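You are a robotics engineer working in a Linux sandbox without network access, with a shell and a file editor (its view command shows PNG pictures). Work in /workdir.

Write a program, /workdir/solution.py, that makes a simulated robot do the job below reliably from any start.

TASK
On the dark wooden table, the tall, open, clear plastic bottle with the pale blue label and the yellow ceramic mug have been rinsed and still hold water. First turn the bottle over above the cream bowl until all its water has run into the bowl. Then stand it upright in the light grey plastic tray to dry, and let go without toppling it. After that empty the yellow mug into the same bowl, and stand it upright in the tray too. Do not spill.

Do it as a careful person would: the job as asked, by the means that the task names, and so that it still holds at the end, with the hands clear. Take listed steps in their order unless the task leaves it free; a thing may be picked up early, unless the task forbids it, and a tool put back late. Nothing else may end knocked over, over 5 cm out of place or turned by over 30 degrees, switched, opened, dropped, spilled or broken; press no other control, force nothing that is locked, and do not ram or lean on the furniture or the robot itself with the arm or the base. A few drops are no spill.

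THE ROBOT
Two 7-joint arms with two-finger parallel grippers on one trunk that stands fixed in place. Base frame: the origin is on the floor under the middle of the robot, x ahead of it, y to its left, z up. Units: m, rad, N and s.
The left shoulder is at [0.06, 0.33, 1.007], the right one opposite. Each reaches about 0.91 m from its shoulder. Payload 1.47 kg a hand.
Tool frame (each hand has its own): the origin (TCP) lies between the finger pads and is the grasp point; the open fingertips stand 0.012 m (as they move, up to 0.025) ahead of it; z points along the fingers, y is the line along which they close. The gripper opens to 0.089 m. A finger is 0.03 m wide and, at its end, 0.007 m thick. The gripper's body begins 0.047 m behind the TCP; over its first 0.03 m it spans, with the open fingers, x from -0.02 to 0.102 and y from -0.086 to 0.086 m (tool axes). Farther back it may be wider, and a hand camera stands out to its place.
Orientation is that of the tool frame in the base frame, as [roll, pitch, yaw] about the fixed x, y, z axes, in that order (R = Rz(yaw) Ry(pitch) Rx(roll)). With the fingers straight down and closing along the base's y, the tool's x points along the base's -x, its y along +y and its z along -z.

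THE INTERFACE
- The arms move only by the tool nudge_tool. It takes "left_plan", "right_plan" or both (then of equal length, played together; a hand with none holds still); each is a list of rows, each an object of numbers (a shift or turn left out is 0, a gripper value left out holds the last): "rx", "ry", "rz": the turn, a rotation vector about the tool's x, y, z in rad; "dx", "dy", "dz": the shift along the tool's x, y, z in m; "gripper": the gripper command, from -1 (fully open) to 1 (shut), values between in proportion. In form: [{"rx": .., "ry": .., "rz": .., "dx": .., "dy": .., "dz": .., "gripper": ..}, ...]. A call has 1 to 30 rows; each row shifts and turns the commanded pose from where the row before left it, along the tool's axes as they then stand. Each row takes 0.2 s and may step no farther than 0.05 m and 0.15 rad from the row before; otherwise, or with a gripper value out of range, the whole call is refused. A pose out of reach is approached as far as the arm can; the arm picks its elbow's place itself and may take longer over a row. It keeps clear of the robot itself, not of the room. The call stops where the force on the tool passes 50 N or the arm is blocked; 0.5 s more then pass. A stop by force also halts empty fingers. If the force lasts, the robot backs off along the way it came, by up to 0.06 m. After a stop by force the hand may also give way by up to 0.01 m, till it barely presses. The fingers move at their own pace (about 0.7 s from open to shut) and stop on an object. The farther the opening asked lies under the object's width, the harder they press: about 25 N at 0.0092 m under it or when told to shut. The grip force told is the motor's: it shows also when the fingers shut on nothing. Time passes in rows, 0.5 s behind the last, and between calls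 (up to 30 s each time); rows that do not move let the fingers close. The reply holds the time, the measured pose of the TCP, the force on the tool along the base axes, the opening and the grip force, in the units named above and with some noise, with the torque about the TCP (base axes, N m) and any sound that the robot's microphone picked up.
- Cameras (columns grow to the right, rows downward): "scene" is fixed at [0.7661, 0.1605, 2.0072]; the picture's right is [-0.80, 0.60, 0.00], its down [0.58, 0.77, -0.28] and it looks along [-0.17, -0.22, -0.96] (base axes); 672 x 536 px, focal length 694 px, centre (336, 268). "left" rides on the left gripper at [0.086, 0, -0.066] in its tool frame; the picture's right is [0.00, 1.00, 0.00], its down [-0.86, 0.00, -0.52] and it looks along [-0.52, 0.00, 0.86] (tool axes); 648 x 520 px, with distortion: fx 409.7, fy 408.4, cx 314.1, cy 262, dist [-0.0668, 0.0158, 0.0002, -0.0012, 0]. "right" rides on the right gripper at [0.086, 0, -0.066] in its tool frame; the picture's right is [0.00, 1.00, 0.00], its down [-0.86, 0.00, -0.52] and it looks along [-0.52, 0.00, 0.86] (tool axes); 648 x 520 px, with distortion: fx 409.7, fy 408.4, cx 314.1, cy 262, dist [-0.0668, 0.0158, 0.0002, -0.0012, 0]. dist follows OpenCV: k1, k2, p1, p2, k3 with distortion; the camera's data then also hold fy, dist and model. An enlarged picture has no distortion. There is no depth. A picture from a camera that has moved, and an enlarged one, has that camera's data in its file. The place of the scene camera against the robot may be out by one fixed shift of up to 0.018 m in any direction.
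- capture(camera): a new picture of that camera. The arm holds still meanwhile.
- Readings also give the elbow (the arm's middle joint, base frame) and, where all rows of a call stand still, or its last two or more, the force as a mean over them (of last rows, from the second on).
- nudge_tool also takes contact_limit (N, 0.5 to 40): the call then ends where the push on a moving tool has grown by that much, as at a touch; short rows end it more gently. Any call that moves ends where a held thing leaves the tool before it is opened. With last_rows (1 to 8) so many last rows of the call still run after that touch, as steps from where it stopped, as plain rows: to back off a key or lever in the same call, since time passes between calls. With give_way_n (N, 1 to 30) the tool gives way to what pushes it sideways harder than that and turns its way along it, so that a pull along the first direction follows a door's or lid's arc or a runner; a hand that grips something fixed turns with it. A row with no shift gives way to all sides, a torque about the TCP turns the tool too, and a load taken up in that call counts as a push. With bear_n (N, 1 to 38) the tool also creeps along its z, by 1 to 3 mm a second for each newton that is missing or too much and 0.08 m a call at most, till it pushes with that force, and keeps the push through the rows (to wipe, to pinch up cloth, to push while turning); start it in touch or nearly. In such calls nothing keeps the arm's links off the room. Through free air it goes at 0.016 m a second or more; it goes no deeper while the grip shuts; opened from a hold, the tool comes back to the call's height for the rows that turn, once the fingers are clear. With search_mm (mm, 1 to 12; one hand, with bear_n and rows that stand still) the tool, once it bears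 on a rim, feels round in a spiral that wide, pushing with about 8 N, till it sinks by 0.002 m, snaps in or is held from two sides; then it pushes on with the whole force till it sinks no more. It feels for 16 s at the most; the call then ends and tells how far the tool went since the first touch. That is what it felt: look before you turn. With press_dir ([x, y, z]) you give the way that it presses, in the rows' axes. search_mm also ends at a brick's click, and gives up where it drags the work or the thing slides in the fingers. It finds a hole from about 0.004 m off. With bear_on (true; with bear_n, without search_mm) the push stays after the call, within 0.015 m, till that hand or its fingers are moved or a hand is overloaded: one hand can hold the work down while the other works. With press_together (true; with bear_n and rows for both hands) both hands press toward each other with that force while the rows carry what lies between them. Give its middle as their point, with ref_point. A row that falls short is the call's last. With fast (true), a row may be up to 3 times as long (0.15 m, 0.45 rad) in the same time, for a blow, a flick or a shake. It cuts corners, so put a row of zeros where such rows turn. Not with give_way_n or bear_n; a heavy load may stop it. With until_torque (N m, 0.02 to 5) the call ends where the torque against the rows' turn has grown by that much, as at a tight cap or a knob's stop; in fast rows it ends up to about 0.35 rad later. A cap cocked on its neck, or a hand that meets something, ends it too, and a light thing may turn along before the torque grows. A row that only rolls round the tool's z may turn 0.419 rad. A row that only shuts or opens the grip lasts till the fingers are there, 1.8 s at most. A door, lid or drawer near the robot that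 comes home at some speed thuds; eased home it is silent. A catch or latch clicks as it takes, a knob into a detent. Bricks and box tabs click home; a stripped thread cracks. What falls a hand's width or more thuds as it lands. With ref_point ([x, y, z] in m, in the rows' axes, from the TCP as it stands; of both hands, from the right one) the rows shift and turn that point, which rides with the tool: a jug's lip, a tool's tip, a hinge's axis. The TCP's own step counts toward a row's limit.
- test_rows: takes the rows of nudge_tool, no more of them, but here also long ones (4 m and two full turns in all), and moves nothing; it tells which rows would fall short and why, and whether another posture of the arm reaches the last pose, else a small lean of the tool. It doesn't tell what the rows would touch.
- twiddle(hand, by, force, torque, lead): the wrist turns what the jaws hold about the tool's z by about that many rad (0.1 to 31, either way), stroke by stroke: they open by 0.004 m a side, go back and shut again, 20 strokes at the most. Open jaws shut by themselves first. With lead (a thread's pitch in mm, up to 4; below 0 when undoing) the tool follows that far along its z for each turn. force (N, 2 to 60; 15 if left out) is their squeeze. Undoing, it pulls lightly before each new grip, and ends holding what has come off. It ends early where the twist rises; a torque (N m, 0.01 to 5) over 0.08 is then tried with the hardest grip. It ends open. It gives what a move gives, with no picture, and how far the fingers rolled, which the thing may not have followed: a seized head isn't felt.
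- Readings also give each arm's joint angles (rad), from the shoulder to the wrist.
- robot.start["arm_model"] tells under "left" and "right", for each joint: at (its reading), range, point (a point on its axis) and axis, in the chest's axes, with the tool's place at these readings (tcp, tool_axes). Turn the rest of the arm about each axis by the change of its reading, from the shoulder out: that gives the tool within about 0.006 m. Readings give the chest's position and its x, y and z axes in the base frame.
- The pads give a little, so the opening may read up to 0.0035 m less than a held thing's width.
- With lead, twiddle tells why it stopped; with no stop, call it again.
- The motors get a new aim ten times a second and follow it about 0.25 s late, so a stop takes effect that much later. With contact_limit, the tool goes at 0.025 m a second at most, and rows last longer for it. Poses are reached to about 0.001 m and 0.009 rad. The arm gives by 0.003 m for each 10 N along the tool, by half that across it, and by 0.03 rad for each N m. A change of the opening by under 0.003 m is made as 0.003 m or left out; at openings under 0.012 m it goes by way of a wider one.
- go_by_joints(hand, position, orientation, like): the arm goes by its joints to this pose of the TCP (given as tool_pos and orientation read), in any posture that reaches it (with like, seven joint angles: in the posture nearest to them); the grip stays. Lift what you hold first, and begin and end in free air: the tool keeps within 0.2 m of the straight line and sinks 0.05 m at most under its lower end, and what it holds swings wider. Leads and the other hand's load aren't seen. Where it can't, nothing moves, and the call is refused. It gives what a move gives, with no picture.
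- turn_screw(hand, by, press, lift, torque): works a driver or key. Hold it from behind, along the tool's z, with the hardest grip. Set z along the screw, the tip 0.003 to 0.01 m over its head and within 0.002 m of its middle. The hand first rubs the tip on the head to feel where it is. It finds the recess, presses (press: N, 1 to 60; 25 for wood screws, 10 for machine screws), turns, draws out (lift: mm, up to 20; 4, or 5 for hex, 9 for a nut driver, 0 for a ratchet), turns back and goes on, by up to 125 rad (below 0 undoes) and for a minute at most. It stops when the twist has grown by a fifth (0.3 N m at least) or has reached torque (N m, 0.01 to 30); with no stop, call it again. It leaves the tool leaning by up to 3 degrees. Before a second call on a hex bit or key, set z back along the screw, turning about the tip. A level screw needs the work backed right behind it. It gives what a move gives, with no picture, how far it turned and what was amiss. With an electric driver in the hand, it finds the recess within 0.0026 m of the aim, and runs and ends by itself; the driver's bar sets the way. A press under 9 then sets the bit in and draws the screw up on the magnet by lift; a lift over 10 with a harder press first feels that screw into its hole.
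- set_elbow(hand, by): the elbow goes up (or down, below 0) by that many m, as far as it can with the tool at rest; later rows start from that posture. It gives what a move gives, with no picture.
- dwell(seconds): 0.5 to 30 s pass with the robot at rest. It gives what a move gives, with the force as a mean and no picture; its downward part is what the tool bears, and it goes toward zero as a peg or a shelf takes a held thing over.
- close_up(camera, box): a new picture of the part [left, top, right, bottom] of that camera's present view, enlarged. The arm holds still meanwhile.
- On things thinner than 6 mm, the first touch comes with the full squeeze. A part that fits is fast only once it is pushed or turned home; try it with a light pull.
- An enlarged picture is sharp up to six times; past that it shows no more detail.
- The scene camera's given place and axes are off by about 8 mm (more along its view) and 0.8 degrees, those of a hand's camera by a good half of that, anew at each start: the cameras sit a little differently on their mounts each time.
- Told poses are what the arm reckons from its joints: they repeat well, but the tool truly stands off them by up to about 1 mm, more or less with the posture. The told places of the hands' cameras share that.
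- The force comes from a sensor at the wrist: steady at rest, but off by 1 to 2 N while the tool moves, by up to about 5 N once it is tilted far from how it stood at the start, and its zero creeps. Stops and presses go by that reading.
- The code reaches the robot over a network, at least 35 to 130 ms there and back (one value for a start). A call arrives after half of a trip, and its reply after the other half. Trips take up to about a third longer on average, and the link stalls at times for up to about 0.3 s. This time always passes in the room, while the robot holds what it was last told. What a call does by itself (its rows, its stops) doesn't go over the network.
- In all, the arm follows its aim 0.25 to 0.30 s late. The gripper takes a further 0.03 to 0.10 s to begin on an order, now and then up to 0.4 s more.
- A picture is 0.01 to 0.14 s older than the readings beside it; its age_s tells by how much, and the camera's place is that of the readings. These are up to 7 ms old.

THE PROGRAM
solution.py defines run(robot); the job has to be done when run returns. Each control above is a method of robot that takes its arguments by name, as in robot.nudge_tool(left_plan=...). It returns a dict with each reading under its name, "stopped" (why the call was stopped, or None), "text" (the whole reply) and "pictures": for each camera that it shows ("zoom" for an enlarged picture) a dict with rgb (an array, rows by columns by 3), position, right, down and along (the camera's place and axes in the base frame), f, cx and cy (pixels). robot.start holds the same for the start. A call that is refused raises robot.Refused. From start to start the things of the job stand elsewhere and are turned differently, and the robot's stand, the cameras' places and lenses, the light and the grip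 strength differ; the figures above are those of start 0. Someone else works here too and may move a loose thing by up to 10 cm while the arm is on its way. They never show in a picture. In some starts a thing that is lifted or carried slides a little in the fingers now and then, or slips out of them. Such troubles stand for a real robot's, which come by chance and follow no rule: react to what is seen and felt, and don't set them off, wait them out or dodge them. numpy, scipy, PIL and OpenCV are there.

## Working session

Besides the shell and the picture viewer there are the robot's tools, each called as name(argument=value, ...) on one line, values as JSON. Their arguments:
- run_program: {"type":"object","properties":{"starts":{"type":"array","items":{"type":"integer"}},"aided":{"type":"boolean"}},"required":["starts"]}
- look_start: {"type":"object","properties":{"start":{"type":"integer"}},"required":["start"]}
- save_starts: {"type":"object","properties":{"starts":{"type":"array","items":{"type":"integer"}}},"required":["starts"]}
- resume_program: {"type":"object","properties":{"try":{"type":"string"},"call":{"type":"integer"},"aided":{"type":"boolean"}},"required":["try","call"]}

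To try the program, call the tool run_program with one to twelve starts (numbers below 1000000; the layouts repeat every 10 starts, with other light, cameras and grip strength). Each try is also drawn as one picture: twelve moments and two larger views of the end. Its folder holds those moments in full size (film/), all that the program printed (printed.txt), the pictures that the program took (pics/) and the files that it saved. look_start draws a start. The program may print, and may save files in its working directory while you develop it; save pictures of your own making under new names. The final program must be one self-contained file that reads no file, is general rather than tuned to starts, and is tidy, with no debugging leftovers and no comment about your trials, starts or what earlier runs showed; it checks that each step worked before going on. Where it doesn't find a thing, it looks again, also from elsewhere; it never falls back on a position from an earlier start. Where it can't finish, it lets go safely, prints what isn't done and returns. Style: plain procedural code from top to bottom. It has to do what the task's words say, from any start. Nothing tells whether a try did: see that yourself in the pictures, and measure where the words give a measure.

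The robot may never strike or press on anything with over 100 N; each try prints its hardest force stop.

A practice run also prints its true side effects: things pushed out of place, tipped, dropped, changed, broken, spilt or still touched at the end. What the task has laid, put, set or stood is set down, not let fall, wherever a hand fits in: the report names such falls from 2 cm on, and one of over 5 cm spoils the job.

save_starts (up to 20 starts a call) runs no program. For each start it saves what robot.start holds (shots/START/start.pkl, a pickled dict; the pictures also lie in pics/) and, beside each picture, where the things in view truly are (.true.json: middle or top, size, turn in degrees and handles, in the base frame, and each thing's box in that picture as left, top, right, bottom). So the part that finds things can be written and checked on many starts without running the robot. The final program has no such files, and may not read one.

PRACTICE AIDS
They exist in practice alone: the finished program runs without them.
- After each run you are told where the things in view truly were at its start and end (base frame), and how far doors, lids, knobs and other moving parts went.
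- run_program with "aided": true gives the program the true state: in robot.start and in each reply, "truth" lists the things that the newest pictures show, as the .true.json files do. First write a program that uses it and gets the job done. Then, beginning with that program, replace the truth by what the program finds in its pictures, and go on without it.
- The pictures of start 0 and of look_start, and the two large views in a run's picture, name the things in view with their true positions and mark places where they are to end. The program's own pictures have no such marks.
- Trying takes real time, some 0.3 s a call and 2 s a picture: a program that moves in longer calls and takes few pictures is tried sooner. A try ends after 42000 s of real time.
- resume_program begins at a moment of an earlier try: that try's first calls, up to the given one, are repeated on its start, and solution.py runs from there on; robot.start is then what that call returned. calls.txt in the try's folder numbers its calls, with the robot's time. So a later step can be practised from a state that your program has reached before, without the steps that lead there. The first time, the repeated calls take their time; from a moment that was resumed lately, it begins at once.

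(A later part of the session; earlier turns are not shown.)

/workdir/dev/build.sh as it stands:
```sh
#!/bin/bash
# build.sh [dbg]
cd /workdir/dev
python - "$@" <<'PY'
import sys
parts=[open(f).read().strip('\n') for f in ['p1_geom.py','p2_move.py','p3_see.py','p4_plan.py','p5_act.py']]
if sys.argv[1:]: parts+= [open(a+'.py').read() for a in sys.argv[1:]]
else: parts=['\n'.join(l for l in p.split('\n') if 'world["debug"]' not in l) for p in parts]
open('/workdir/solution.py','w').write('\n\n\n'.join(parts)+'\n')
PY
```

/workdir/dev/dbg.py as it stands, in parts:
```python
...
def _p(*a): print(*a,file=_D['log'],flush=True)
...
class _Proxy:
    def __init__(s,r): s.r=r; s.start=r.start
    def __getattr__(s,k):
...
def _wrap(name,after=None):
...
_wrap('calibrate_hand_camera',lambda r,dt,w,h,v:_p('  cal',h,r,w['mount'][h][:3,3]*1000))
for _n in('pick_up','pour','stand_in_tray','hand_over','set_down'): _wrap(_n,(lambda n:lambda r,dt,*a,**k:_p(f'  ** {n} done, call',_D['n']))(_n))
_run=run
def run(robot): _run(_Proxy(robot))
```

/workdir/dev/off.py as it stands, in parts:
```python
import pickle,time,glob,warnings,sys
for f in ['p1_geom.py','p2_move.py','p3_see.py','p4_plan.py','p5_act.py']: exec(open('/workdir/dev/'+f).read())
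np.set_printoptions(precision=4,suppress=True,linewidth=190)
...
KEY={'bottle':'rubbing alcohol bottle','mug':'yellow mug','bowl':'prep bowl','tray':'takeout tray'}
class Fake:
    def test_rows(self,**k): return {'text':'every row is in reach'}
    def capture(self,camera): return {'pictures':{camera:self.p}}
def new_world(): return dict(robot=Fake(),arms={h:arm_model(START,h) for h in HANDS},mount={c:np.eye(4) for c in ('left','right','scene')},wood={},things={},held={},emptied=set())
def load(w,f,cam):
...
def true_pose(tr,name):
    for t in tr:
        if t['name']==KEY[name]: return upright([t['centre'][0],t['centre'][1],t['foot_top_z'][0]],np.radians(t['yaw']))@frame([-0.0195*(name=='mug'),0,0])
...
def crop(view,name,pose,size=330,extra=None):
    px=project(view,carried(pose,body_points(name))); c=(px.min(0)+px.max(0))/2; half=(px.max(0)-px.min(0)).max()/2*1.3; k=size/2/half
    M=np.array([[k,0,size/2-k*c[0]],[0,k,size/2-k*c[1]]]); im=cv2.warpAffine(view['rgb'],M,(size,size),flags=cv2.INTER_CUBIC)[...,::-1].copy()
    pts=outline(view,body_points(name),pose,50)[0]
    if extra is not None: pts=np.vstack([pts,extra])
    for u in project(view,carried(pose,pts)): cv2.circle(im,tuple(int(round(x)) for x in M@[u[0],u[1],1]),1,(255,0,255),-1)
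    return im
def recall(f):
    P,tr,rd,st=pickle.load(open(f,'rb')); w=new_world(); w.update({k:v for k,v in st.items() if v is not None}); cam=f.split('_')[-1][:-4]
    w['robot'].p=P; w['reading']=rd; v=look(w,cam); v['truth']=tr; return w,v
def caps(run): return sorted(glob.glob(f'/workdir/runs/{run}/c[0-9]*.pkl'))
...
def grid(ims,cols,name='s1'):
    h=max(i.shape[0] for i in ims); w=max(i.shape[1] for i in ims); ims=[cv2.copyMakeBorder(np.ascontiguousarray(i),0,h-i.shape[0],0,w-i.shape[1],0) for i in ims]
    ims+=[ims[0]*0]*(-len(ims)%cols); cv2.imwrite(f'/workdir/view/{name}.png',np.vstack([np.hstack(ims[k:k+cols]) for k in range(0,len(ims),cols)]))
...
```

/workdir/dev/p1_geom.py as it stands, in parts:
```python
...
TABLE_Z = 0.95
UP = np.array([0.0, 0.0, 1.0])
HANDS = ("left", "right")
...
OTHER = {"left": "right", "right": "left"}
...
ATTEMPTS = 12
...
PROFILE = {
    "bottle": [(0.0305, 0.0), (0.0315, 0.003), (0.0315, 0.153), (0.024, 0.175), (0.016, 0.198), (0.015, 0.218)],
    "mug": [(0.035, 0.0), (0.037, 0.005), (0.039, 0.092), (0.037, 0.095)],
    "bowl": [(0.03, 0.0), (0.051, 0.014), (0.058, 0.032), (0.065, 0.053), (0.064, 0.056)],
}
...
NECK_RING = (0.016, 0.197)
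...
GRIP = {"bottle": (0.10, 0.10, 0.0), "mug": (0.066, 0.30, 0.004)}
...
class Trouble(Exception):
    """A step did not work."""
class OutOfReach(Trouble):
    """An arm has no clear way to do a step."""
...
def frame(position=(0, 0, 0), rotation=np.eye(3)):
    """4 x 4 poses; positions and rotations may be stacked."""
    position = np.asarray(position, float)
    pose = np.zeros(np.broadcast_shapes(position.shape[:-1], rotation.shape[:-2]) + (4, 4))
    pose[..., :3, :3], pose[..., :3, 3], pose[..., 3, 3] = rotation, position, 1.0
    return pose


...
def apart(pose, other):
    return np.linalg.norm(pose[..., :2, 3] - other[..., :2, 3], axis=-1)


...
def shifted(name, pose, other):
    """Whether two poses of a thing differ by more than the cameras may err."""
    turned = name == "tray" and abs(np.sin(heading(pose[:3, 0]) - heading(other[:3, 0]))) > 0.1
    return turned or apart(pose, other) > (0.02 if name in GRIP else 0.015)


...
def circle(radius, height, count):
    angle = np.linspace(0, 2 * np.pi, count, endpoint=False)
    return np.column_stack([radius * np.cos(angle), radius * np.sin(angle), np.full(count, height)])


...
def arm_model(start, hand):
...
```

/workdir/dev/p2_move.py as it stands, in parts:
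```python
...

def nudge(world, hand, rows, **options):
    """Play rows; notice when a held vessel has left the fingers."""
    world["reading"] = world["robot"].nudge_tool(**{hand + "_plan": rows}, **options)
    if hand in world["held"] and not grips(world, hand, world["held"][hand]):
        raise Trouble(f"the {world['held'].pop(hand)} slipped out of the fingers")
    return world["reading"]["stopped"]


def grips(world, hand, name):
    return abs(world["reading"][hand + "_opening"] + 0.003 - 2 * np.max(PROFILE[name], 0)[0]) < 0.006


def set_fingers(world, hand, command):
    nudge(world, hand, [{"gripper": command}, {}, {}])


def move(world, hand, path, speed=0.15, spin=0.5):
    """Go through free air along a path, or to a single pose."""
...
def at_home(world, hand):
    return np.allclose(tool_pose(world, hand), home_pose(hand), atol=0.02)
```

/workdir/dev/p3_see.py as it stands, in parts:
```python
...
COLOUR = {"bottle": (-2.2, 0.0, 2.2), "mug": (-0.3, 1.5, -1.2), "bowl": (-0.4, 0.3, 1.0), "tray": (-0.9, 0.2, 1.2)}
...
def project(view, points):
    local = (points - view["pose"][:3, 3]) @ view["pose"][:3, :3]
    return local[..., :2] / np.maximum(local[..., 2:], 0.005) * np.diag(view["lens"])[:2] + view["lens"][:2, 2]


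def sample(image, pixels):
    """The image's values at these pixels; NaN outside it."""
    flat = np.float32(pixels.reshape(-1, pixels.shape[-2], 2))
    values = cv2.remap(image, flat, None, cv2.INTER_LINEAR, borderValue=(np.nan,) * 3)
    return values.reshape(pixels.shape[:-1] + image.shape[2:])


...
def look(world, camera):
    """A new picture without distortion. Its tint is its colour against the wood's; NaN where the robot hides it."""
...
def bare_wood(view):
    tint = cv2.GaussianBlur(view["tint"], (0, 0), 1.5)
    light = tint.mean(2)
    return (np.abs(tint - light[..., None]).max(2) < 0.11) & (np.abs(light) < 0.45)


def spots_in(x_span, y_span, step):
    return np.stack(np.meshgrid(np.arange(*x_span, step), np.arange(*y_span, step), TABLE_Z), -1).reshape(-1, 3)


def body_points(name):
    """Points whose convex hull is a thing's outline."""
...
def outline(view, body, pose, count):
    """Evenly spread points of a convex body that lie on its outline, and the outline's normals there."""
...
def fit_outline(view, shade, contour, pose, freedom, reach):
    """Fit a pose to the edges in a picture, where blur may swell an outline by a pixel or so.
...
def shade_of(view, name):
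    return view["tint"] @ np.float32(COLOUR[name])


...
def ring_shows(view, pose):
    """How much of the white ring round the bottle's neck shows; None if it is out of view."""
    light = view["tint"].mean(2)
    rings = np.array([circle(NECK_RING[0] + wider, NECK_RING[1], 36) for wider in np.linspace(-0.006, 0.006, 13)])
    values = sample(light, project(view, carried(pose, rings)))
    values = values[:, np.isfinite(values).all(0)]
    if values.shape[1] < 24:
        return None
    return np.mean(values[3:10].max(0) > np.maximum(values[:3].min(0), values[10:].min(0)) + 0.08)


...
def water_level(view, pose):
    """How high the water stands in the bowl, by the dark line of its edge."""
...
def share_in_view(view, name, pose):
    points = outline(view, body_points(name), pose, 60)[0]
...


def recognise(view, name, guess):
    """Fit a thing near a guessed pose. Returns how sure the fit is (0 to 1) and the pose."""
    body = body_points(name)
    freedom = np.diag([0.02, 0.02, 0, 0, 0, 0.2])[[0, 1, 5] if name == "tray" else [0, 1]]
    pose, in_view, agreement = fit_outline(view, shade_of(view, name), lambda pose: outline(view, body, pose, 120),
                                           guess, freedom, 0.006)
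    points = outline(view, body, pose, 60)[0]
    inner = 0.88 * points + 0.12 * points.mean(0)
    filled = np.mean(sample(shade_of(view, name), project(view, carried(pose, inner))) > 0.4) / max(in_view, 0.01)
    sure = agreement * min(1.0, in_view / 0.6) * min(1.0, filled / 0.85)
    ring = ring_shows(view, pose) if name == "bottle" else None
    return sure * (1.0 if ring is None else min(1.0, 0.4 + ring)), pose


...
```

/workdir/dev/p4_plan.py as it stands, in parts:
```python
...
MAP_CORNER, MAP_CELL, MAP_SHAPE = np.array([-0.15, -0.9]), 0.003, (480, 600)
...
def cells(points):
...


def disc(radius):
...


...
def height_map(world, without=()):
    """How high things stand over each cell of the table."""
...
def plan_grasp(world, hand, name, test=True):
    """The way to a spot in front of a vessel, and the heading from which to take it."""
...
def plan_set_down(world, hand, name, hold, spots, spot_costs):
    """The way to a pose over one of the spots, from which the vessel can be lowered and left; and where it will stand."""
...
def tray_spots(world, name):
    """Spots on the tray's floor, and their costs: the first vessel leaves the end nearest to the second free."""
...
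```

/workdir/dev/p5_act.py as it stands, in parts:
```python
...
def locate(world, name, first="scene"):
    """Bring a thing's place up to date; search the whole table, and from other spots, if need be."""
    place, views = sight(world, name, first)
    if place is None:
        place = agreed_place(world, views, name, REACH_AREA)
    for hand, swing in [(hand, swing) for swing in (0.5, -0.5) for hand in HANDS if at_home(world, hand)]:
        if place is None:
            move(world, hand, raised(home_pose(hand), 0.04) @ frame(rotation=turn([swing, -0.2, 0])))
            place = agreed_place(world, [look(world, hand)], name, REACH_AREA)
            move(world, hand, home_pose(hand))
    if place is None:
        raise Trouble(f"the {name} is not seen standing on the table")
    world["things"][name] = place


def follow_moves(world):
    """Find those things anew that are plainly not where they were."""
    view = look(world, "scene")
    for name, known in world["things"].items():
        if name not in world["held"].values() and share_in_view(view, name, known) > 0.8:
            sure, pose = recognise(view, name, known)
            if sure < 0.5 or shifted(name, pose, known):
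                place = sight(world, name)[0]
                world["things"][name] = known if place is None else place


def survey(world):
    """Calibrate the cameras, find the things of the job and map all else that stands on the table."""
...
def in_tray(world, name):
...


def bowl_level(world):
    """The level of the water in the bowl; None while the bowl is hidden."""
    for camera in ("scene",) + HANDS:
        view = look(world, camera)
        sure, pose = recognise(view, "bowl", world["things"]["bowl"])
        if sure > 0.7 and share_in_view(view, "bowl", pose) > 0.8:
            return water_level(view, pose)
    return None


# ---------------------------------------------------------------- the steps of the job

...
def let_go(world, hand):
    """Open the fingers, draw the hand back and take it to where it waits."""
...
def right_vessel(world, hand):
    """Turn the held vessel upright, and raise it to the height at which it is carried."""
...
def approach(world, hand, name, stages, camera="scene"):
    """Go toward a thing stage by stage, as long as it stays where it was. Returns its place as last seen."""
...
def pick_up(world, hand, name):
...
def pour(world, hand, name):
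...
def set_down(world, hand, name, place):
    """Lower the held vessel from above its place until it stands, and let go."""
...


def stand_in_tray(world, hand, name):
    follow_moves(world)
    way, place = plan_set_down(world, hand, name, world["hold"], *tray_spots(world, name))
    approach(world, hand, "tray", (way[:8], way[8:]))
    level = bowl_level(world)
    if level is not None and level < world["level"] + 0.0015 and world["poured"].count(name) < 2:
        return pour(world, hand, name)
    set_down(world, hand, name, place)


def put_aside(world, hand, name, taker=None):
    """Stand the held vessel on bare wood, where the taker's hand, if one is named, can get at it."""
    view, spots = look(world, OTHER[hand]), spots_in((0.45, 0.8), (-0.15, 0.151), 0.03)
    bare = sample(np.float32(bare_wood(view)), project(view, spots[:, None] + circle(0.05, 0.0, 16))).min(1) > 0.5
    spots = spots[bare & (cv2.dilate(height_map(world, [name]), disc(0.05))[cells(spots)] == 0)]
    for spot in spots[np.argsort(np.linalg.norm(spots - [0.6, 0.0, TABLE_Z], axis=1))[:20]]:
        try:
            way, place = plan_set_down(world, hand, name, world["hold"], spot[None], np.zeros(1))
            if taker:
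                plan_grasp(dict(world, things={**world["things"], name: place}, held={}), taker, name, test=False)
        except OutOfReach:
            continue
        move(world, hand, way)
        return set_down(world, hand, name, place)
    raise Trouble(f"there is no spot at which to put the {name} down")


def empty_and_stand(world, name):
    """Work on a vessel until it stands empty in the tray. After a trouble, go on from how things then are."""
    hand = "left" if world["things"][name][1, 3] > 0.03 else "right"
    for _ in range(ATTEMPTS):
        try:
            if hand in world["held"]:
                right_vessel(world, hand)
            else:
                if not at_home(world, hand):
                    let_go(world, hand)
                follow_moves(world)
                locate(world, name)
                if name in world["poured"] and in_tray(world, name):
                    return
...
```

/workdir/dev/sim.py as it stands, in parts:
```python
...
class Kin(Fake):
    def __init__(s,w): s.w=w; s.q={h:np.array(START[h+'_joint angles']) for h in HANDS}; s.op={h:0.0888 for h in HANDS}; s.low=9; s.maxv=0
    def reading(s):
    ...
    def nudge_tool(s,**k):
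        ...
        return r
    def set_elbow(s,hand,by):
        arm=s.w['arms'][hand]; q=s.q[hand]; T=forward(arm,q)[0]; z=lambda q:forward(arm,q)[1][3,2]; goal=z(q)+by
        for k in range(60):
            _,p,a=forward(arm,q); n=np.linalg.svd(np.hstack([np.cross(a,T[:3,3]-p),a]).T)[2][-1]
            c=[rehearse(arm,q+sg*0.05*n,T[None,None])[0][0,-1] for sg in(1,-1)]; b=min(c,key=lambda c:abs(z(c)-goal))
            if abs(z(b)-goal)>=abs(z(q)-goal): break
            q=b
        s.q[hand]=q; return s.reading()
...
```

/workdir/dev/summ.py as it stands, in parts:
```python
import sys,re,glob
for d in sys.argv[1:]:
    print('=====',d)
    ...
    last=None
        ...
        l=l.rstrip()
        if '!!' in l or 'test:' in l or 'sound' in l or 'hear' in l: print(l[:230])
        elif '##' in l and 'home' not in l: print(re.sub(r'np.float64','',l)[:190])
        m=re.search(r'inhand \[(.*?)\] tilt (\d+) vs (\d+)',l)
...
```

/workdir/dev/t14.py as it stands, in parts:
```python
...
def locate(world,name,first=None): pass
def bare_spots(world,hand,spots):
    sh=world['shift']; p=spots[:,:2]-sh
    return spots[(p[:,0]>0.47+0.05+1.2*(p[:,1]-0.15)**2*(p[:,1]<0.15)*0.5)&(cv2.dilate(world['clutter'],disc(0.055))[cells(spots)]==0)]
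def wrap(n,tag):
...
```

```bash
cd /workdir/dev; python - <<'E'
s=open('p5_act.py').read()
a=s.index('def stand_in_tray'); 
s=s[:a]+'''def stand_in_tray(world, hand, name):
    """Carry the vessel to the tray; from there the bowl is in sight. If its water has not risen, pour once more."""
    follow_moves(world)
    way, place = plan_set_down(world, hand, name, world["hold"], *tray_spots(world, name))
    approach(world, hand, "tray", (way[:8], way[8:]))
    if world["poured"].count(name) == 1 and water_rose(world, name) is False:
        pour(world, hand, name)
    else:
        set_down(world, hand, name, place)


def put_aside(world, hand, name, taker):
    """Stand the held vessel on bare wood, where the taker's hand, if one is named, can get at it."""
    for spot in bare_spots(world, OTHER[hand], name)[:20]:
        try:
            way, place = plan_set_down(world, hand, name, world["hold"], spot[None], np.zeros(1))
            if taker:
                plan_grasp(dict(world, things={**world["things"], name: place}, held={}), taker, name, test=False)
        except OutOfReach:
            continue
        move(world, hand, way)
        return set_down(world, hand, name, place)
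    raise OutOfReach(f"there is no spot at which to put the {name} down")


def free_hand(world, hand, taker=None):
    """See to it that a hand is empty and out of the way."""
    if hand in world["held"]:
        right_vessel(world, hand)
        put_aside(world, hand, world["held"][hand], taker)
    elif not at_home(world, hand):
        let_go(world, hand)


def empty_and_stand(world, name):
    """Work on a vessel until it is seen standing empty in the tray. After a trouble, go on from how things then are."""
    hand = "left" if world["things"][name][1, 3] > 0.03 else "right"
    for _ in range(ATTEMPTS):
        try:
            free_hand(world, OTHER[hand], taker=hand)
            if hand in world["held"]:
                right_vessel(world, hand)
            else:
                free_hand(world, hand)
                follow_moves(world)
                locate(world, name)
                if name in world["poured"] and in_tray(world, name):
                    return
                pick_up(world, hand, name)
            if name not in world["poured"]:
                pour(world, hand, name)
            stand_in_tray(world, hand, name)
        except OutOfReach:
            hand = OTHER[hand]
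        except (Trouble, world["robot"].Refused) as trouble:
            print("Trying again:", trouble)
    raise Trouble(f"the {name} could not be {'stood in the tray' if name in world['poured'] else 'emptied'}")


def run(robot):
    world = {"robot": robot, "reading": robot.start, "arms": {hand: arm_model(robot.start, hand) for hand in HANDS},
             "mount": {camera: np.eye(4) for camera in HANDS + ("scene",)}, "wood": {}, "things": {}, "held": {},
             "clutter": np.zeros(MAP_SHAPE, np.float32), "poured": [], "levels": {}}
    to_do = ["bottle", "mug"]
    try:
        survey(world)
        for name in list(to_do):
            empty_and_stand(world, name)
            if not water_rose(world, name):
                print(f"The water of the {name} was not seen to arrive in the bowl.")
            to_do.remove(name)
        to_do.append("bottle")
        empty_and_stand(world, "bottle")
        print("Done: the bottle and the mug are emptied into the bowl and stand in the tray.")
    except (Trouble, robot.Refused) as trouble:
        print(f"Not done: emptying the {' and the '.join(to_do)} and standing in the tray, since {trouble}.")
        for hand in HANDS:
            try:
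                free_hand(world, hand)
            except (Trouble, robot.Refused) as trouble:
                print(f"The {hand} hand could not be freed, since {trouble}.")
'''
a=s.index('def bowl_level'); b=s.index('# ---------------------------------------------------------------- the steps')
s=s[:a]+'''def water_rose(world, name):
    """Whether the water in the bowl stands higher than before this vessel was poured; None while the bowl is hidden."""
    before = max([level for other, level in world["levels"].items() if other != name], default=0.0)
    for camera in ("scene",) + HANDS:
        view = look(world, camera)
        sure, pose = recognise(view, "bowl", world["things"]["bowl"])
        if sure > 0.7 and share_in_view(view, "bowl", pose) > 0.8:
            world["levels"][name] = water_level(view, pose)
            return bool(world["levels"][name] > before + 0.0015)
    return None


def bare_spots(world, camera, name):
    """Free spots of bare wood between the arms, the handiest first."""
    view, spots = look(world, camera), spots_in((0.45, 0.8), (-0.15, 0.151), 0.03)
    bare = sample(np.float32(bare_wood(view)), project(view, spots[:, None] + circle(0.05, 0.0, 16))).min(1) > 0.5
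    spots = spots[bare & (cv2.dilate(height_map(world, [name]), disc(0.05))[cells(spots)] == 0)]
    return spots[np.argsort(np.linalg.norm(spots - [0.6, 0.0, TABLE_Z], axis=1))]


'''+s[b:]
open('p5_act.py','w').write(s)

s=open('p2_move.py').read()
a=s.index('def nudge'); b=s.index('def set_fingers')
s=s[:a]+'''def nudge(world, hand, rows, **options):
    """Play rows and tell why they were stopped, if they were. Notice when a held vessel has left the fingers."""
    world["reading"] = world["robot"].nudge_tool(**{hand + "_plan": rows}, **options)
    stopped = world["reading"]["stopped"]
    if stopped:
        world["reading"] = world["robot"].dwell(seconds=0.5)
    if hand in world["held"] and world["reading"][hand + "_opening"] < 0.015:
        raise Trouble(f"the {world['held'].pop(hand)} slipped out of the fingers")
    return stopped


def grips(world, hand, name):
    return abs(world["reading"][hand + "_opening"] + 0.003 - 2 * np.max(PROFILE[name], 0)[0]) < 0.008


'''+s[b:]
open('p2_move.py','w').write(s)

s=open('dbg.py').read()
s=s.replace("def __init__(s,r): s.r=r; s.start=r.start","def __init__(s,r): s.r=r; s.start=r.start; s.Refused=r.Refused")
s=s.replace("'hand_over'","'put_aside'")
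s=s.replace("_run=run","""_wrap('water_rose',lambda r,dt,w,n:_p('  ~~ water',n,r,w['levels']))
_wrap('approach')
_wrap('move')
def _snap(name):
    f=globals()[name]
    def g(w,hand,*a,**k):
        if hand in w['held']: look(w,hand)
        return f(w,hand,*a,**k)
    globals()[name]=g
for _n in('right_vessel','plan_pour','plan_set_down','set_down'): _snap(_n)
_run=run""")
open('dbg.py','w').write(s)

s=open('off.py').read().replace("emptied=set()","poured=[],levels={}").replace("class Fake:","class Fake:\n    Refused=KeyError")
open('off.py','w').write(s)
s=open('sim.py').read().replace("    def set_elbow","    def dwell(s,seconds): return s.reading()\n    def set_elbow")
open('sim.py','w').write(s)
s=open('t14.py').read()
s=s.replace('''def bare_spots(world,hand,spots):
    sh=world['shift']; p=spots[:,:2]-sh
    return spots[(p[:,0]>0.47+0.05+1.2*(p[:,1]-0.15)**2*(p[:,1]<0.15)*0.5)&(cv2.dilate(world['clutter'],disc(0.055))[cells(spots)]==0)]''','''def follow_moves(world): pass
def water_rose(world,name): return True
def sight(world,name,first=None): return world['things'][name],[]
def bare_spots(world,hand,name):
    spots=spots_in((0.45, 0.8), (-0.15, 0.151), 0.03); sh=world['shift']; p=spots[:,:2]-sh
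    spots=spots[(p[:,0]>0.47+0.05+1.2*(p[:,1]-0.15)**2*(p[:,1]<0.15)*0.5)&(cv2.dilate(height_map(world,[name]),disc(0.05))[cells(spots)]==0)]
    return spots[np.argsort(np.linalg.norm(spots - [0.6, 0.0, TABLE_Z], axis=1))]''')
open('t14.py','w').write(s)
E
(python t14.py 0 1 2 3 4 $(seq 10 2 48) > /tmp/a.txt 2>&1 &  python t14.py 5 6 7 8 9 $(seq 11 2 49) > /tmp/b.txt 2>&1; wait); cat /tmp/a.txt /tmp/b.txt | sort -n | sed -E 's/ a[0-9]+ s[0-9.]+ v[0-9.]+//g' | cut -c1-220
```

```text
0 ok Gl(30 n29 r12) Pl:X Sl(7 n9 r30) Gr(0 n31 r30) Gr(0 n31 r30) Pr(-30/-45 n21 r30) Sr(-7 n50 r18) Gr(-45 n7 r30) Pr(-15/75 n25 r30) Sr(15 n15 r18) maxv 0.8
1 ok Gl(30 n30 r18) Pl(-7/-90 n20 r30) Sl(38 n72 r12) Gr(-45 n7 r30) Pr(-7/60 n30 r30) Sr(15 n11 r12) maxv 1.1
2 ok Gl(38 n30 r18) Pl(22/-90 n36 r30) Sl(53 n72 r12) Gr(-45 n6 r30) Pr(0/60 n32 r30) Sr(15 n12 r12) maxv 1.1
3 ok Gr(-15 n22 r30) Pr(-7/90 n20 r30) Sr(15 n45 r12) Gr(-45 n7 r30) Pr(-7/60 n29 r30) Sr(-7 n11 r12) maxv 1.4
4 ok Gl(30 n25 r18) Pl(0/-90 n21 r30) Sl(53 n73 r12) Gr(-45 n7 r30) Pr(-7/60 n27 r30) Sr(22 n8 r12) maxv 1.1
5 ok Gl(30 n23 r18) Pl:X Sl(7 n9 r30) Gr(-15 n35 r30) Gr(-15 n35 r30) Pr(-30/-45 n17 r30) Sr(0 n51 r12) Gr(-45 n8 r30) Pr(-7/60 n28 r30) Sr(7 n11 r12) maxv 1.7
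6 ok Gl(30 n27 r18) Pl(0/-90 n22 r30) Sl(45 n71 r12) Gr(-45 n4 r30) Pr(0/60 n28 r30) Sr(22 n16 r18) maxv 1.3
7 ok Gl(22 n20 r18) Pl(-7/-90 n7 r30) Sl(38 n61 r12) Gr(-45 n8 r30) Pr(-7/60 n25 r30) Sr(0 n10 r12) maxv 1.3
8 ok Gl(45 n33 r12) Pl(-7/-90 n19 r30) Sl(38 n68 r12) Gr(-45 n5 r6) Pr(0/60 n29 r30) Sr(7 n11 r12) maxv 1.4
9 ok Gl(15 n24 r18) Pl:X Sl(15 n9 r30) Gr(-7 n32 r30) Gr(-7 n32 r30) Pr(-7/90 n19 r18) Sr(15 n44 r12) Gr(-45 n6 r30) Pr(-15/75 n23 r30) Sr(22 n9 r12) maxv 0.9
10 ok tray->[0.552 0.255] Gl(30 n27 r12) Pl:X Sl(7 n9 r30) Gr(-7 n31 r30) Gr(-7 n31 r30) Pr(-30/-45 n21 r30) Sr(15 n41 r12) Gr(-45 n7 r30) Pr(-15/75 n25 r30) Sr(15 n17 r18) maxv 0.8
11 ok bottle->[0.763 0.229] Gl(30 n26 r18) Pl(-7/-90 n20 r30) Sl(38 n71 r12) Gr(-45 n7 r30) Pr(-7/60 n30 r30) Sr(15 n11 r12) maxv 1.1
12 ok bowl->[ 0.752 -0.096] Gl(38 n30 r18) Pl(7/45 n16 r30) Sl(60 n68 r12) Gr(-45 n6 r30) Pr(-15/75 n26 r30) Sr(15 n12 r12) maxv 0.8
13 ok tray->[0.605 0.194] Gr(-15 n22 r30) Pr(-7/90 n20 r30) Sr(15 n41 r12) Gr(-45 n7 r30) Pr(-7/60 n29 r30) Sr(-7 n11 r12) maxv 1.4
14 ok bottle->[0.727 0.289] Gl(38 n28 r18) Pl(0/-90 n21 r30) Sl(53 n73 r12) Gr(-45 n7 r30) Pr(-7/60 n27 r30) Sr(22 n8 r12) maxv 1.1
15 ok tray->[0.577 0.079] Gl(30 n23 r18) Pl:X Sl(-22 n4 r12) Gr(-30 n21 r18) Gr(-30 n21 r18) Pr(-30/-45 n17 r18) Sr(0 n53 r12) Gr(-45 n8 r30) Pr(-7/60 n28 r30) Sr(7 n8 r12) maxv 1.7
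16 ok bowl->[ 0.688 -0.092] Gl(30 n27 r18) Pl(-15/-90 n30 r30) Sl(45 n71 r12) Gr(-45 n3 r6) Pr(0/60 n30 r30) Sr(22 n16 r18) maxv 1.2
17 ok bowl->[ 0.73  -0.148] Gl(22 n20 r18) Pl(7/-90 n17 r30) Sl(38 n60 r12) Gr(-45 n8 r6) Pr(-7/60 n27 r30) Sr(0 n10 r12) maxv 1.1
18 ok tray->[0.617 0.122] Gl(45 n33 r18) Pl(-22/-75 n19 r30) Sl(22 n56 r12) Gr(-45 n5 r6) Pr(0/60 n25 r30) Sr(7 n9 r12) maxv 1.4
19 ok bowl->[ 0.858 -0.259] Gl(15 n24 r18) Pl:X Sl(15 n9 r30) Gr(-7 n32 r30) Gr(-7 n32 r30) Pr(-15/90 n17 r18) Sr(15 n44 r12) Gr(-45 n6 r30) Pr(-7/75 n18 r30) Sr(22 n9 r12) maxv 0.9
20 ok tray->[0.544 0.255] Gl(30 n27 r12) Pl:X Sl(7 n9 r30) Gr(-7 n31 r30) Gr(-7 n31 r30) Pr(-30/-45 n21 r30) Sr(15 n42 r12) Gr(-45 n7 r30) Pr(-15/75 n25 r30) Sr(15 n17 r12) maxv 0.8
21 ok mug->[ 0.593 -0.081] Gl(30 n29 r18) Pl(0/45 n10 r30) Sl(53 n72 r12) Gr(-45 n2 r18) Pr(-7/60 n30 r30) Sr(15 n11 r12) maxv 1.1
22 ok tray->[0.481 0.165] Gl(38 n30 r18) Pl(15/-75 n36 r30) Sl(45 n76 r12) Gr(-45 n6 r18) Pr(0/60 n29 r30) Sr(15 n14 r12) maxv 1.1
23 ok bottle->[ 0.647 -0.063] Gr(-38 n7 r18) Pr(-7/90 n20 r30) Sr(15 n46 r12) Gr(-45 n7 r30) Pr(-7/60 n29 r30) Sr(-7 n11 r12) maxv 1.4
24 ok mug->[ 0.539 -0.115] Gl(30 n24 r18) Pl(-22/-75 n16 r30) Sl(45 n68 r12) Gr(-45 n6 r30) Pr(-7/60 n28 r30) Sr(22 n8 r12) maxv 1.1
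25 ok bowl->[ 0.825 -0.244] Gl(30 n23 r18) Pl:X Sl(7 n9 r30) Gr(-15 n35 r30) Gr(-15 n35 r30) Pr(-30/-45 n12 r30) Sr(0 n51 r12) Gr(-45 n8 r30) Pr(-15/75 n20 r30) Sr(7 n11 r12) maxv 0.9
26 ok tray->[0.565 0.322] Gl(38 n24 r12) Pl(0/-90 n22 r30) Sl(68 n72 r18) Gr(-45 n4 r30) Pr(0/60 n28 r30) Sr(15 n10 r18) maxv 1.3
27 ok bottle->[0.798 0.222] Gl(30 n23 r18) Pl(-7/-90 n6 r30) Sl(38 n60 r12) Gr(-45 n8 r30) Pr(-7/60 n25 r30) Sr(0 n10 r12) maxv 1.3
28 ok bowl->[ 0.804 -0.185] Gl(45 n33 r12) Pl:X Sl(7 n7 r30) Gr(-15 n25 r30) Gr(-15 n25 r30) Pr(-22/-45 n14 r30) Sr(7 n46 r12) Gr(-45 n6 r30) Pr(-7/75 n22 r30) Sr(7 n12 r12) maxv 0.9
29 ok tray->[0.584 0.26 ] Gl(30 n24 r12) Pl:X Sl(15 n9 r30) Gr(-7 n32 r30) Gr(-7 n32 r30) Pr(-7/90 n19 r18) Sr(22 n39 r12) Gr(-45 n6 r30) Pr(-15/75 n23 r30) Sr(22 n9 r12) maxv 0.9
30 ok bottle->[0.684 0.234] Gl(30 n30 r18) Pl:X Sl(7 n9 r30) Gr(0 n31 r30) Gr(0 n31 r30) Pr(-30/-45 n21 r30) Sr(-7 n50 r18) Gr(-45 n7 r30) Pr(-15/75 n25 r30) Sr(15 n15 r18) maxv 0.8
31 ok bowl->[ 0.801 -0.164] Gl(30 n30 r18) Pl:X Sl(15 n9 r18) Gr(0 n31 r30) Gr(0 n31 r30) Pr(-7/-45 n20 r30) Sr(7 n51 r12) Gr(-45 n7 r30) Pr(-7/75 n22 r30) Sr(15 n11 r12) maxv 0.9
32 ok tray->[0.464 0.193] Gl(38 n30 r18) Pl(22/-90 n36 r30) Sl(53 n72 r12) Gr(-45 n6 r30) Pr(0/60 n32 r30) Sr(15 n12 r12) maxv 1.1
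33 ok tray->[0.578 0.234] Gr(-15 n22 r30) Pr(-7/90 n20 r30) Sr(15 n40 r12) Gr(-45 n7 r30) Pr(-7/60 n29 r30) Sr(-7 n10 r12) maxv 1.4
34 ok bottle->[0.82  0.309] Gl(38 n18 r18) Pl(0/-90 n21 r30) Sl(53 n72 r12) Gr(-45 n7 r30) Pr(-7/60 n27 r30) Sr(22 n8 r12) maxv 1.1
35 ok bottle->[0.703 0.222] Gl(38 n30 r12) Pl:X Sl(7 n9 r30) Gr(-15 n35 r30) Gr(-15 n35 r30) Pr(-30/-45 n17 r30) Sr(0 n51 r12) Gr(-45 n8 r30) Pr(-7/60 n28 r30) Sr(7 n11 r12) maxv 1.7
36 ok mug->[ 0.609 -0.158] Gl(30 n27 r18) Pl(-7/-90 n23 r30) Sl(45 n71 r12) Gr(-45 n6 r6) Pr(0/60 n28 r30) Sr(22 n16 r18) maxv 1.3
37 ok bottle->[0.793 0.141] Gl(22 n22 r18) Pl(-7/-90 n7 r30) Sl(38 n60 r12) Gr(-45 n8 r30) Pr(-7/60 n25 r30) Sr(0 n10 r12) maxv 1.3
38 ok bottle->[0.765 0.36 ] Gl(45 n15 r18) Pl(-7/-90 n20 r30) Sl(38 n67 r12) Gr(-45 n5 r6) Pr(0/60 n29 r30) Sr(7 n11 r12) maxv 1.4
39 ok tray->[0.563 0.282] Gl(30 n24 r18) Pl:X Sl(15 n9 r30) Gr(-7 n32 r30) Gr(-7 n32 r30) Pr(-7/90 n19 r18) Sr(22 n37 r12) Gr(-45 n6 r30) Pr(-15/75 n23 r30) Sr(30 n8 r12) maxv 0.9
40 ok bowl->[ 0.748 -0.293] Gl(30 n29 r12) Pl:X Sl(7 n9 r30) Gr(0 n31 r30) Gr(0 n31 r30) Pr(-30/90 n28 r18) Sr(-7 n50 r18) Gr(-45 n7 r30) Pr(-15/60 n28 r30) Sr(15 n16 r18) maxv 1.3
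41 ok bowl->[ 0.724 -0.202] Gl(30 n30 r18) Pl(-7/-90 n11 r30) Sl(45 n73 r12) Gr(-45 n7 r30) Pr(-7/60 n29 r30) Sr(15 n11 r12) maxv 1.3
42 ok bottle->[0.701 0.252] Gl(38 n27 r12) Pl(22/-90 n36 r30) Sl(53 n71 r12) Gr(-45 n6 r30) Pr(0/60 n32 r30) Sr(15 n12 r12) maxv 1.1
43 ok bowl->[ 0.774 -0.207] Gr(-15 n22 r30) Pr(-22/-45 n20 r30) Sr(15 n46 r12) Gr(-45 n7 r30) Pr(-7/60 n25 r30) Sr(-7 n11 r12) maxv 1.4
44 ok bowl->[ 0.778 -0.156] Gl(30 n25 r18) Pl(-22/-75 n7 r30) Sl(38 n70 r12) Gr(-45 n7 r30) Pr(-7/75 n24 r30) Sr(22 n8 r12) maxv 0.9
45 ok tray->[0.58 0.07] Gl(30 n23 r18) Pl:X Sl(-22 n4 r12) Gr(-22 n21 r12) Gr(-22 n21 r12) Pr(-30/-45 n17 r18) Sr(-7 n52 r12) Gr(-45 n8 r30) Pr(-7/60 n28 r30) Sr(7 n10 r12) maxv 1.6
46 ok bowl->[ 0.74  -0.181] Gl(30 n27 r18) Pl(-15/-90 n10 r30) Sl(45 n71 r12) Gr(-45 n4 r30) Pr(-7/60 n28 r30) Sr(22 n16 r18) maxv 1.2
47 ok bottle->[0.894 0.237] Gl(30 n11 r30) Pl(-7/-90 n7 r30) Sl(38 n63 r12) Gr(-45 n8 r30) Pr(-7/60 n25 r30) Sr(0 n10 r12) maxv 1.3
48 ok bottle->[0.727 0.281] Gl(38 n29 r12) Pl(-7/-90 n19 r30) Sl(38 n68 r12) Gr(-45 n5 r6) Pr(0/60 n29 r30) Sr(7 n11 r12) maxv 1.4
49 ok bottle->[0.729 0.177] Gl(15 n28 r18) Pl:X Sl(15 n9 r30) Gr(-7 n32 r30) Gr(-7 n32 r30) Pr(-7/90 n19 r18) Sr(15 n44 r12) Gr(-45 n6 r30) Pr(-15/75 n23 r30) Sr(22 n9 r12) maxv 0.9
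```

```bash
cd /workdir/dev; cat > t25.py <<'E'
from off import *
R=[]
for run in sorted(glob.glob('/workdir/runs/01[01]_start*')):
    run=run.split('/')[-1]; F=caps(run); seen=set()
    for f in F[9:]:
        w,v=recall(f); p=true_pose(v['truth'] or [],'bottle')
        if p is None or 'bottle' in w['held'].values() or share_in_view(v,'bottle',p)<0.7: continue
        d=np.linalg.norm(v['pose'][:3,3]-p[:3,3]); key=(v['camera'],p[2,3]>0.952,d<0.33)
        s,q=recognise(v,'bottle',p@frame([0.004,-0.003,0]))
        if key in seen and s>0.45: continue
        seen.add(key); R.append((s,f,v,q,p))
R.sort(key=lambda r:r[0]); ims=[]
for s,f,v,q,p in R[:12]:
    body=body_points('bottle'); _,iv,ag=fit_outline(v,shade_of(v,'bottle'),lambda pose: outline(v, body, pose, 120),q,np.diag([.02,.02,0,0,0,0])[:2],0.006)
    print(f[-26:],round(s,2),iv,round(ag,2),ring_shows(v,q))
    ims.append(crop(v,'bottle',q,220)); sh=np.uint8(np.clip(np.nan_to_num(shade_of(v,'bottle'))*140+30,0,255))
    ims.append(crop(dict(v,rgb=np.dstack([sh]*3)),'bottle',q,220))
grid(ims,6)
E
python t25.py
```

```text
/011_start41/c076_left.pkl 0.34 1.0 0.4 0.3888888888888889
/011_start41/c090_left.pkl 0.35 1.0 0.45 0.3888888888888889
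/011_start40/c030_left.pkl 0.39 0.9083333333333333 0.86 0.05555555555555555
011_start48/c028_scene.pkl 0.51 0.75 0.8 0.25
/011_start40/c106_left.pkl 0.52 1.0 0.52 0.8888888888888888
/011_start39/c107_left.pkl 0.53 1.0 0.54 1.0
/010_start35/c099_left.pkl 0.57 1.0 0.58 0.9444444444444444
/011_start36/c077_left.pkl 0.6 1.0 0.61 1.0
/011_start34/c078_left.pkl 0.61 1.0 0.62 0.5555555555555556
/011_start48/c069_left.pkl 0.63 1.0 0.63 0.6944444444444444
/011_start48/c032_left.pkl 0.64 0.8916666666666667 0.64 None
/011_start42/c076_left.pkl 0.66 1.0 0.66 0.6388888888888888
```

View /workdir/view/s1.png

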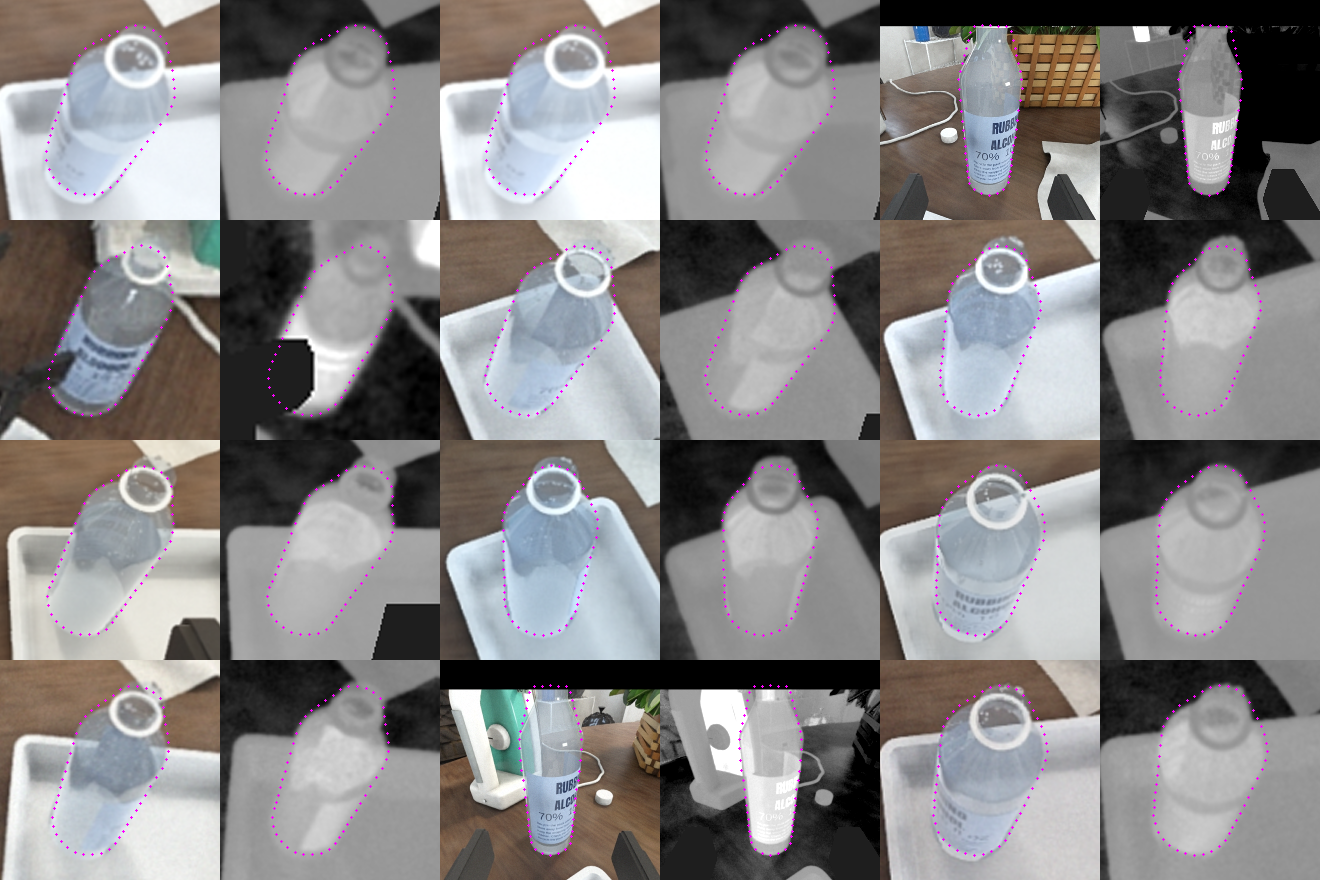

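```bash
cd /workdir/dev; python - <<'E'
s=open('p3_see.py').read()
s=s.replace('''    """How much of the white ring round the bottle's neck shows; None if it is out of view."""
    light = view["tint"].mean(2)
''','''    """How much of the white ring round the bottle's neck shows; None if it is out of view or seen edge on."""
    light, line = view["tint"].mean(2), (np.linalg.inv(pose) @ view["pose"])[:3, 3] - NECK_RING[1] * UP
''').replace("    if values.shape[1] < 24:","    if values.shape[1] < 24 or line[2] < 0.4 * np.linalg.norm(line):")
open('p3_see.py','w').write(s)
E
cat > t26.py <<'E'
from off import *
import collections
D=[]
for run in sorted(glob.glob('/workdir/runs/01[01]_start*')):
    run=run.split('/')[-1]; F=caps(run); seen=collections.Counter()
    for f in F[3:]:
        w,v=recall(f); p=true_pose(v['truth'] or [],'bottle')
        if p is None or 'bottle' in w['held'].values() or share_in_view(v,'bottle',p)<0.7: continue
        if int(f.split('/')[-1][1:4])<24:
            w2,_=recall(F[9]); v['pose']=v['told']@w2['mount'][v['camera']]
        d=np.linalg.norm(v['pose'][:3,3]-p[:3,3]); key=('scene' if d>0.9 else 'far' if d>0.33 else 'near',bool(p[2,3]>0.952))
        seen[key]+=1
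        if seen[key]<4: D.append((key,v,p))
for k,r0 in [(0,0),(0.8,0.3),(1.5,0.3),(1.5,0.5),(2.5,0.5),(1.0,0.1)]:
    def shade_of(view,name): return view["tint"] @ np.float32(COLOUR[name])-np.float32(k)*np.clip(view['tint'][...,0]-r0,0,None)
    R=collections.defaultdict(list)
    for key,v,p in D:
        s,q=recognise(v,'bottle',p@frame([0.004,-0.003,0])); R[key].append((s,apart(p,q)*1000))
    print(k,r0)
    for key in sorted(R):
        a=np.array(R[key]); print('   ',key,len(a),'sure',np.percentile(a[:,0],[0,10,30,50]).round(2),'err',np.percentile(a[:,1],[50,90,100]).round(1))
E
python t26.py
```

```text
0 0
    ('far', False) 30 sure [0.48 0.59 0.67 0.8 ] err [ 5.8 10.3 15.3]
    ('far', True) 20 sure [0.34 0.48 0.54 0.6 ] err [6.  8.1 8.3]
    ('near', False) 23 sure [0.64 0.8  0.83 0.85] err [2.5 4.3 5.2]
    ('scene', False) 29 sure [0.51 0.92 1.   1.  ] err [3.  6.3 9.4]
    ('scene', True) 27 sure [0.68 0.75 0.86 0.96] err [ 4.8 11.3 15.5]
0.8 0.3
    ('far', False) 30 sure [0.48 0.59 0.67 0.8 ] err [ 5.8 10.3 15.3]
    ('far', True) 20 sure [0.34 0.48 0.54 0.6 ] err [6.  8.1 8.3]
    ('near', False) 23 sure [0.64 0.8  0.83 0.85] err [2.5 4.3 5.2]
    ('scene', False) 29 sure [0.51 0.92 1.   1.  ] err [3.  6.3 9.4]
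    ('scene', True) 27 sure [0.68 0.75 0.86 0.96] err [ 4.8 11.3 15.5]
1.5 0.3
    ('far', False) 30 sure [0.48 0.59 0.67 0.8 ] err [ 5.8 10.3 15.3]
    ('far', True) 20 sure [0.34 0.48 0.54 0.6 ] err [6.  8.1 8.3]
    ('near', False) 23 sure [0.64 0.8  0.83 0.85] err [2.5 4.3 5.2]
    ('scene', False) 29 sure [0.51 0.92 1.   1.  ] err [3.  6.3 9.4]
    ('scene', True) 27 sure [0.68 0.75 0.86 0.96] err [ 4.8 11.3 15.5]
1.5 0.5
    ('far', False) 30 sure [0.48 0.59 0.67 0.8 ] err [ 5.8 10.3 15.3]
    ('far', True) 20 sure [0.34 0.48 0.54 0.6 ] err [6.  8.1 8.3]
    ('near', False) 23 sure [0.64 0.8  0.83 0.85] err [2.5 4.3 5.2]
    ('scene', False) 29 sure [0.51 0.92 1.   1.  ] err [3.  6.3 9.4]
    ('scene', True) 27 sure [0.68 0.75 0.86 0.96] err [ 4.8 11.3 15.5]
2.5 0.5
    ('far', False) 30 sure [0.48 0.59 0.67 0.8 ] err [ 5.8 10.3 15.3]
    ('far', True) 20 sure [0.34 0.48 0.54 0.6 ] err [6.  8.1 8.3]
    ('near', False) 23 sure [0.64 0.8  0.83 0.85] err [2.5 4.3 5.2]
    ('scene', False) 29 sure [0.51 0.92 1.   1.  ] err [3.  6.3 9.4]
    ('scene', True) 27 sure [0.68 0.75 0.86 0.96] err [ 4.8 11.3 15.5]
1.0 0.1
    ('far', False) 30 sure [0.48 0.59 0.67 0.8 ] err [ 5.8 10.3 15.3]
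    ('far', True) 20 sure [0.34 0.48 0.54 0.6 ] err [6.  8.1 8.3]
    ('near', False) 23 sure [0.64 0.8  0.83 0.85] err [2.5 4.3 5.2]
    ('scene', False) 29 sure [0.51 0.92 1.   1.  ] err [3.  6.3 9.4]
    ('scene', True) 27 sure [0.68 0.75 0.86 0.96] err [ 4.8 11.3 15.5]
```

```bash
cd /workdir/dev; sed -i 's/^    R=collections.defaultdict(list)/    import off; off.shade_of=shade_of; R=collections.defaultdict(list)/; s/\[(0,0),(0.8,0.3),/[(0.8,0.3),/' t26.py; python t26.py
```

```text
0.8 0.3
    ('far', False) 30 sure [0.48 0.58 0.66 0.76] err [ 5.4  9.8 15.3]
    ('far', True) 20 sure [0.44 0.46 0.5  0.56] err [6.6 9.7 9.9]
    ('near', False) 23 sure [0.59 0.78 0.84 0.85] err [2.5 3.9 5.2]
    ('scene', False) 29 sure [0.44 0.91 1.   1.  ] err [3.  6.5 8.8]
    ('scene', True) 27 sure [0.56 0.7  0.76 0.87] err [ 4.7 12.2 16.6]
1.5 0.3
    ('far', False) 30 sure [0.48 0.58 0.64 0.75] err [ 5.2  8.9 15.2]
    ('far', True) 20 sure [0.52 0.52 0.58 0.6 ] err [ 6.1 10.  10.1]
    ('near', False) 23 sure [0.64 0.8  0.83 0.85] err [2.4 3.9 5.2]
    ('scene', False) 29 sure [0.44 0.86 1.   1.  ] err [3.  6.2 8.7]
    ('scene', True) 27 sure [0.61 0.64 0.73 0.83] err [ 4.   9.9 17.1]
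1.5 0.5
    ('far', False) 30 sure [0.47 0.58 0.69 0.8 ] err [ 5.6 10.3 15.4]
    ('far', True) 20 sure [0.44 0.48 0.56 0.66] err [6.1 8.  8.8]
    ('near', False) 23 sure [0.57 0.82 0.84 0.85] err [2.5 4.  5.2]
    ('scene', False) 29 sure [0.48 0.91 1.   1.  ] err [3.  6.4 9. ]
    ('scene', True) 27 sure [0.57 0.68 0.77 0.84] err [ 4.8 12.  16.6]
2.5 0.5
    ('far', False) 30 sure [0.47 0.58 0.68 0.79] err [ 5.6 10.2 15.4]
    ('far', True) 20 sure [0.55 0.56 0.62 0.67] err [5.8 8.2 9.1]
    ('near', False) 23 sure [0.57 0.81 0.84 0.86] err [2.5 4.  5.2]
    ('scene', False) 29 sure [0.48 0.86 1.   1.  ] err [3.  6.1 9.1]
    ('scene', True) 27 sure [0.59 0.67 0.77 0.81] err [ 3.9 12.3 17. ]
1.0 0.1
    ('far', False) 30 sure [0.48 0.54 0.6  0.68] err [ 5.   8.5 14.8]
    ('far', True) 20 sure [0.43 0.48 0.52 0.55] err [ 6.4 10.7 10.8]
    ('near', False) 23 sure [0.66 0.78 0.82 0.84] err [2.4 3.7 4.9]
    ('scene', False) 29 sure [0.39 0.88 1.   1.  ] err [2.9 6.4 9. ]
    ('scene', True) 27 sure [0.6  0.62 0.72 0.86] err [ 4.  10.1 17.3]
```

```bash
cd /workdir/dev; python - <<'E'
s=open('p3_see.py').read()
s=s.replace("    return sure * (1.0 if ring is None else min(1.0, 0.4 + ring)), pose","    return sure if ring is None else min(1.0, sure * (0.4 + ring)), pose")
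open('p3_see.py','w').write(s)
s=open('p5_act.py').read()
s=s.replace('''        raise Trouble(f"the {name} is not seen standing on the table")
    world["things"][name] = place
''','''        raise Trouble(f"the {name} is not seen standing on the table")
    if name not in GRIP or name not in world["things"] or shifted(name, place, world["things"][name]):
        world["things"][name] = place
''')
s=s.replace('''                place = sight(world, name)[0]
                world["things"][name] = known if place is None else place
''','''                place = sight(world, name)[0]
                if place is not None and shifted(name, place, known):
                    world["things"][name] = place
''')
open('p5_act.py','w').write(s)
s=open('summ.py').read()
s=s.replace("if '!!' in l or","if '!!' in l or '~~' in l or").replace("elif '##' in l and 'home' not in l:","elif '##' in l and 'home' not in l and '-v' in sys.argv:").replace("for d in sys.argv[1:]:","for d in [a for a in sys.argv[1:] if a!='-v']:").replace("print(l[:230])","print(re.sub(r'np.float64','',l)[:170])").replace(">9:",">12:")
open('summ.py','w').write(s)
E
./build.sh dbg
```

```text
(no output)
```

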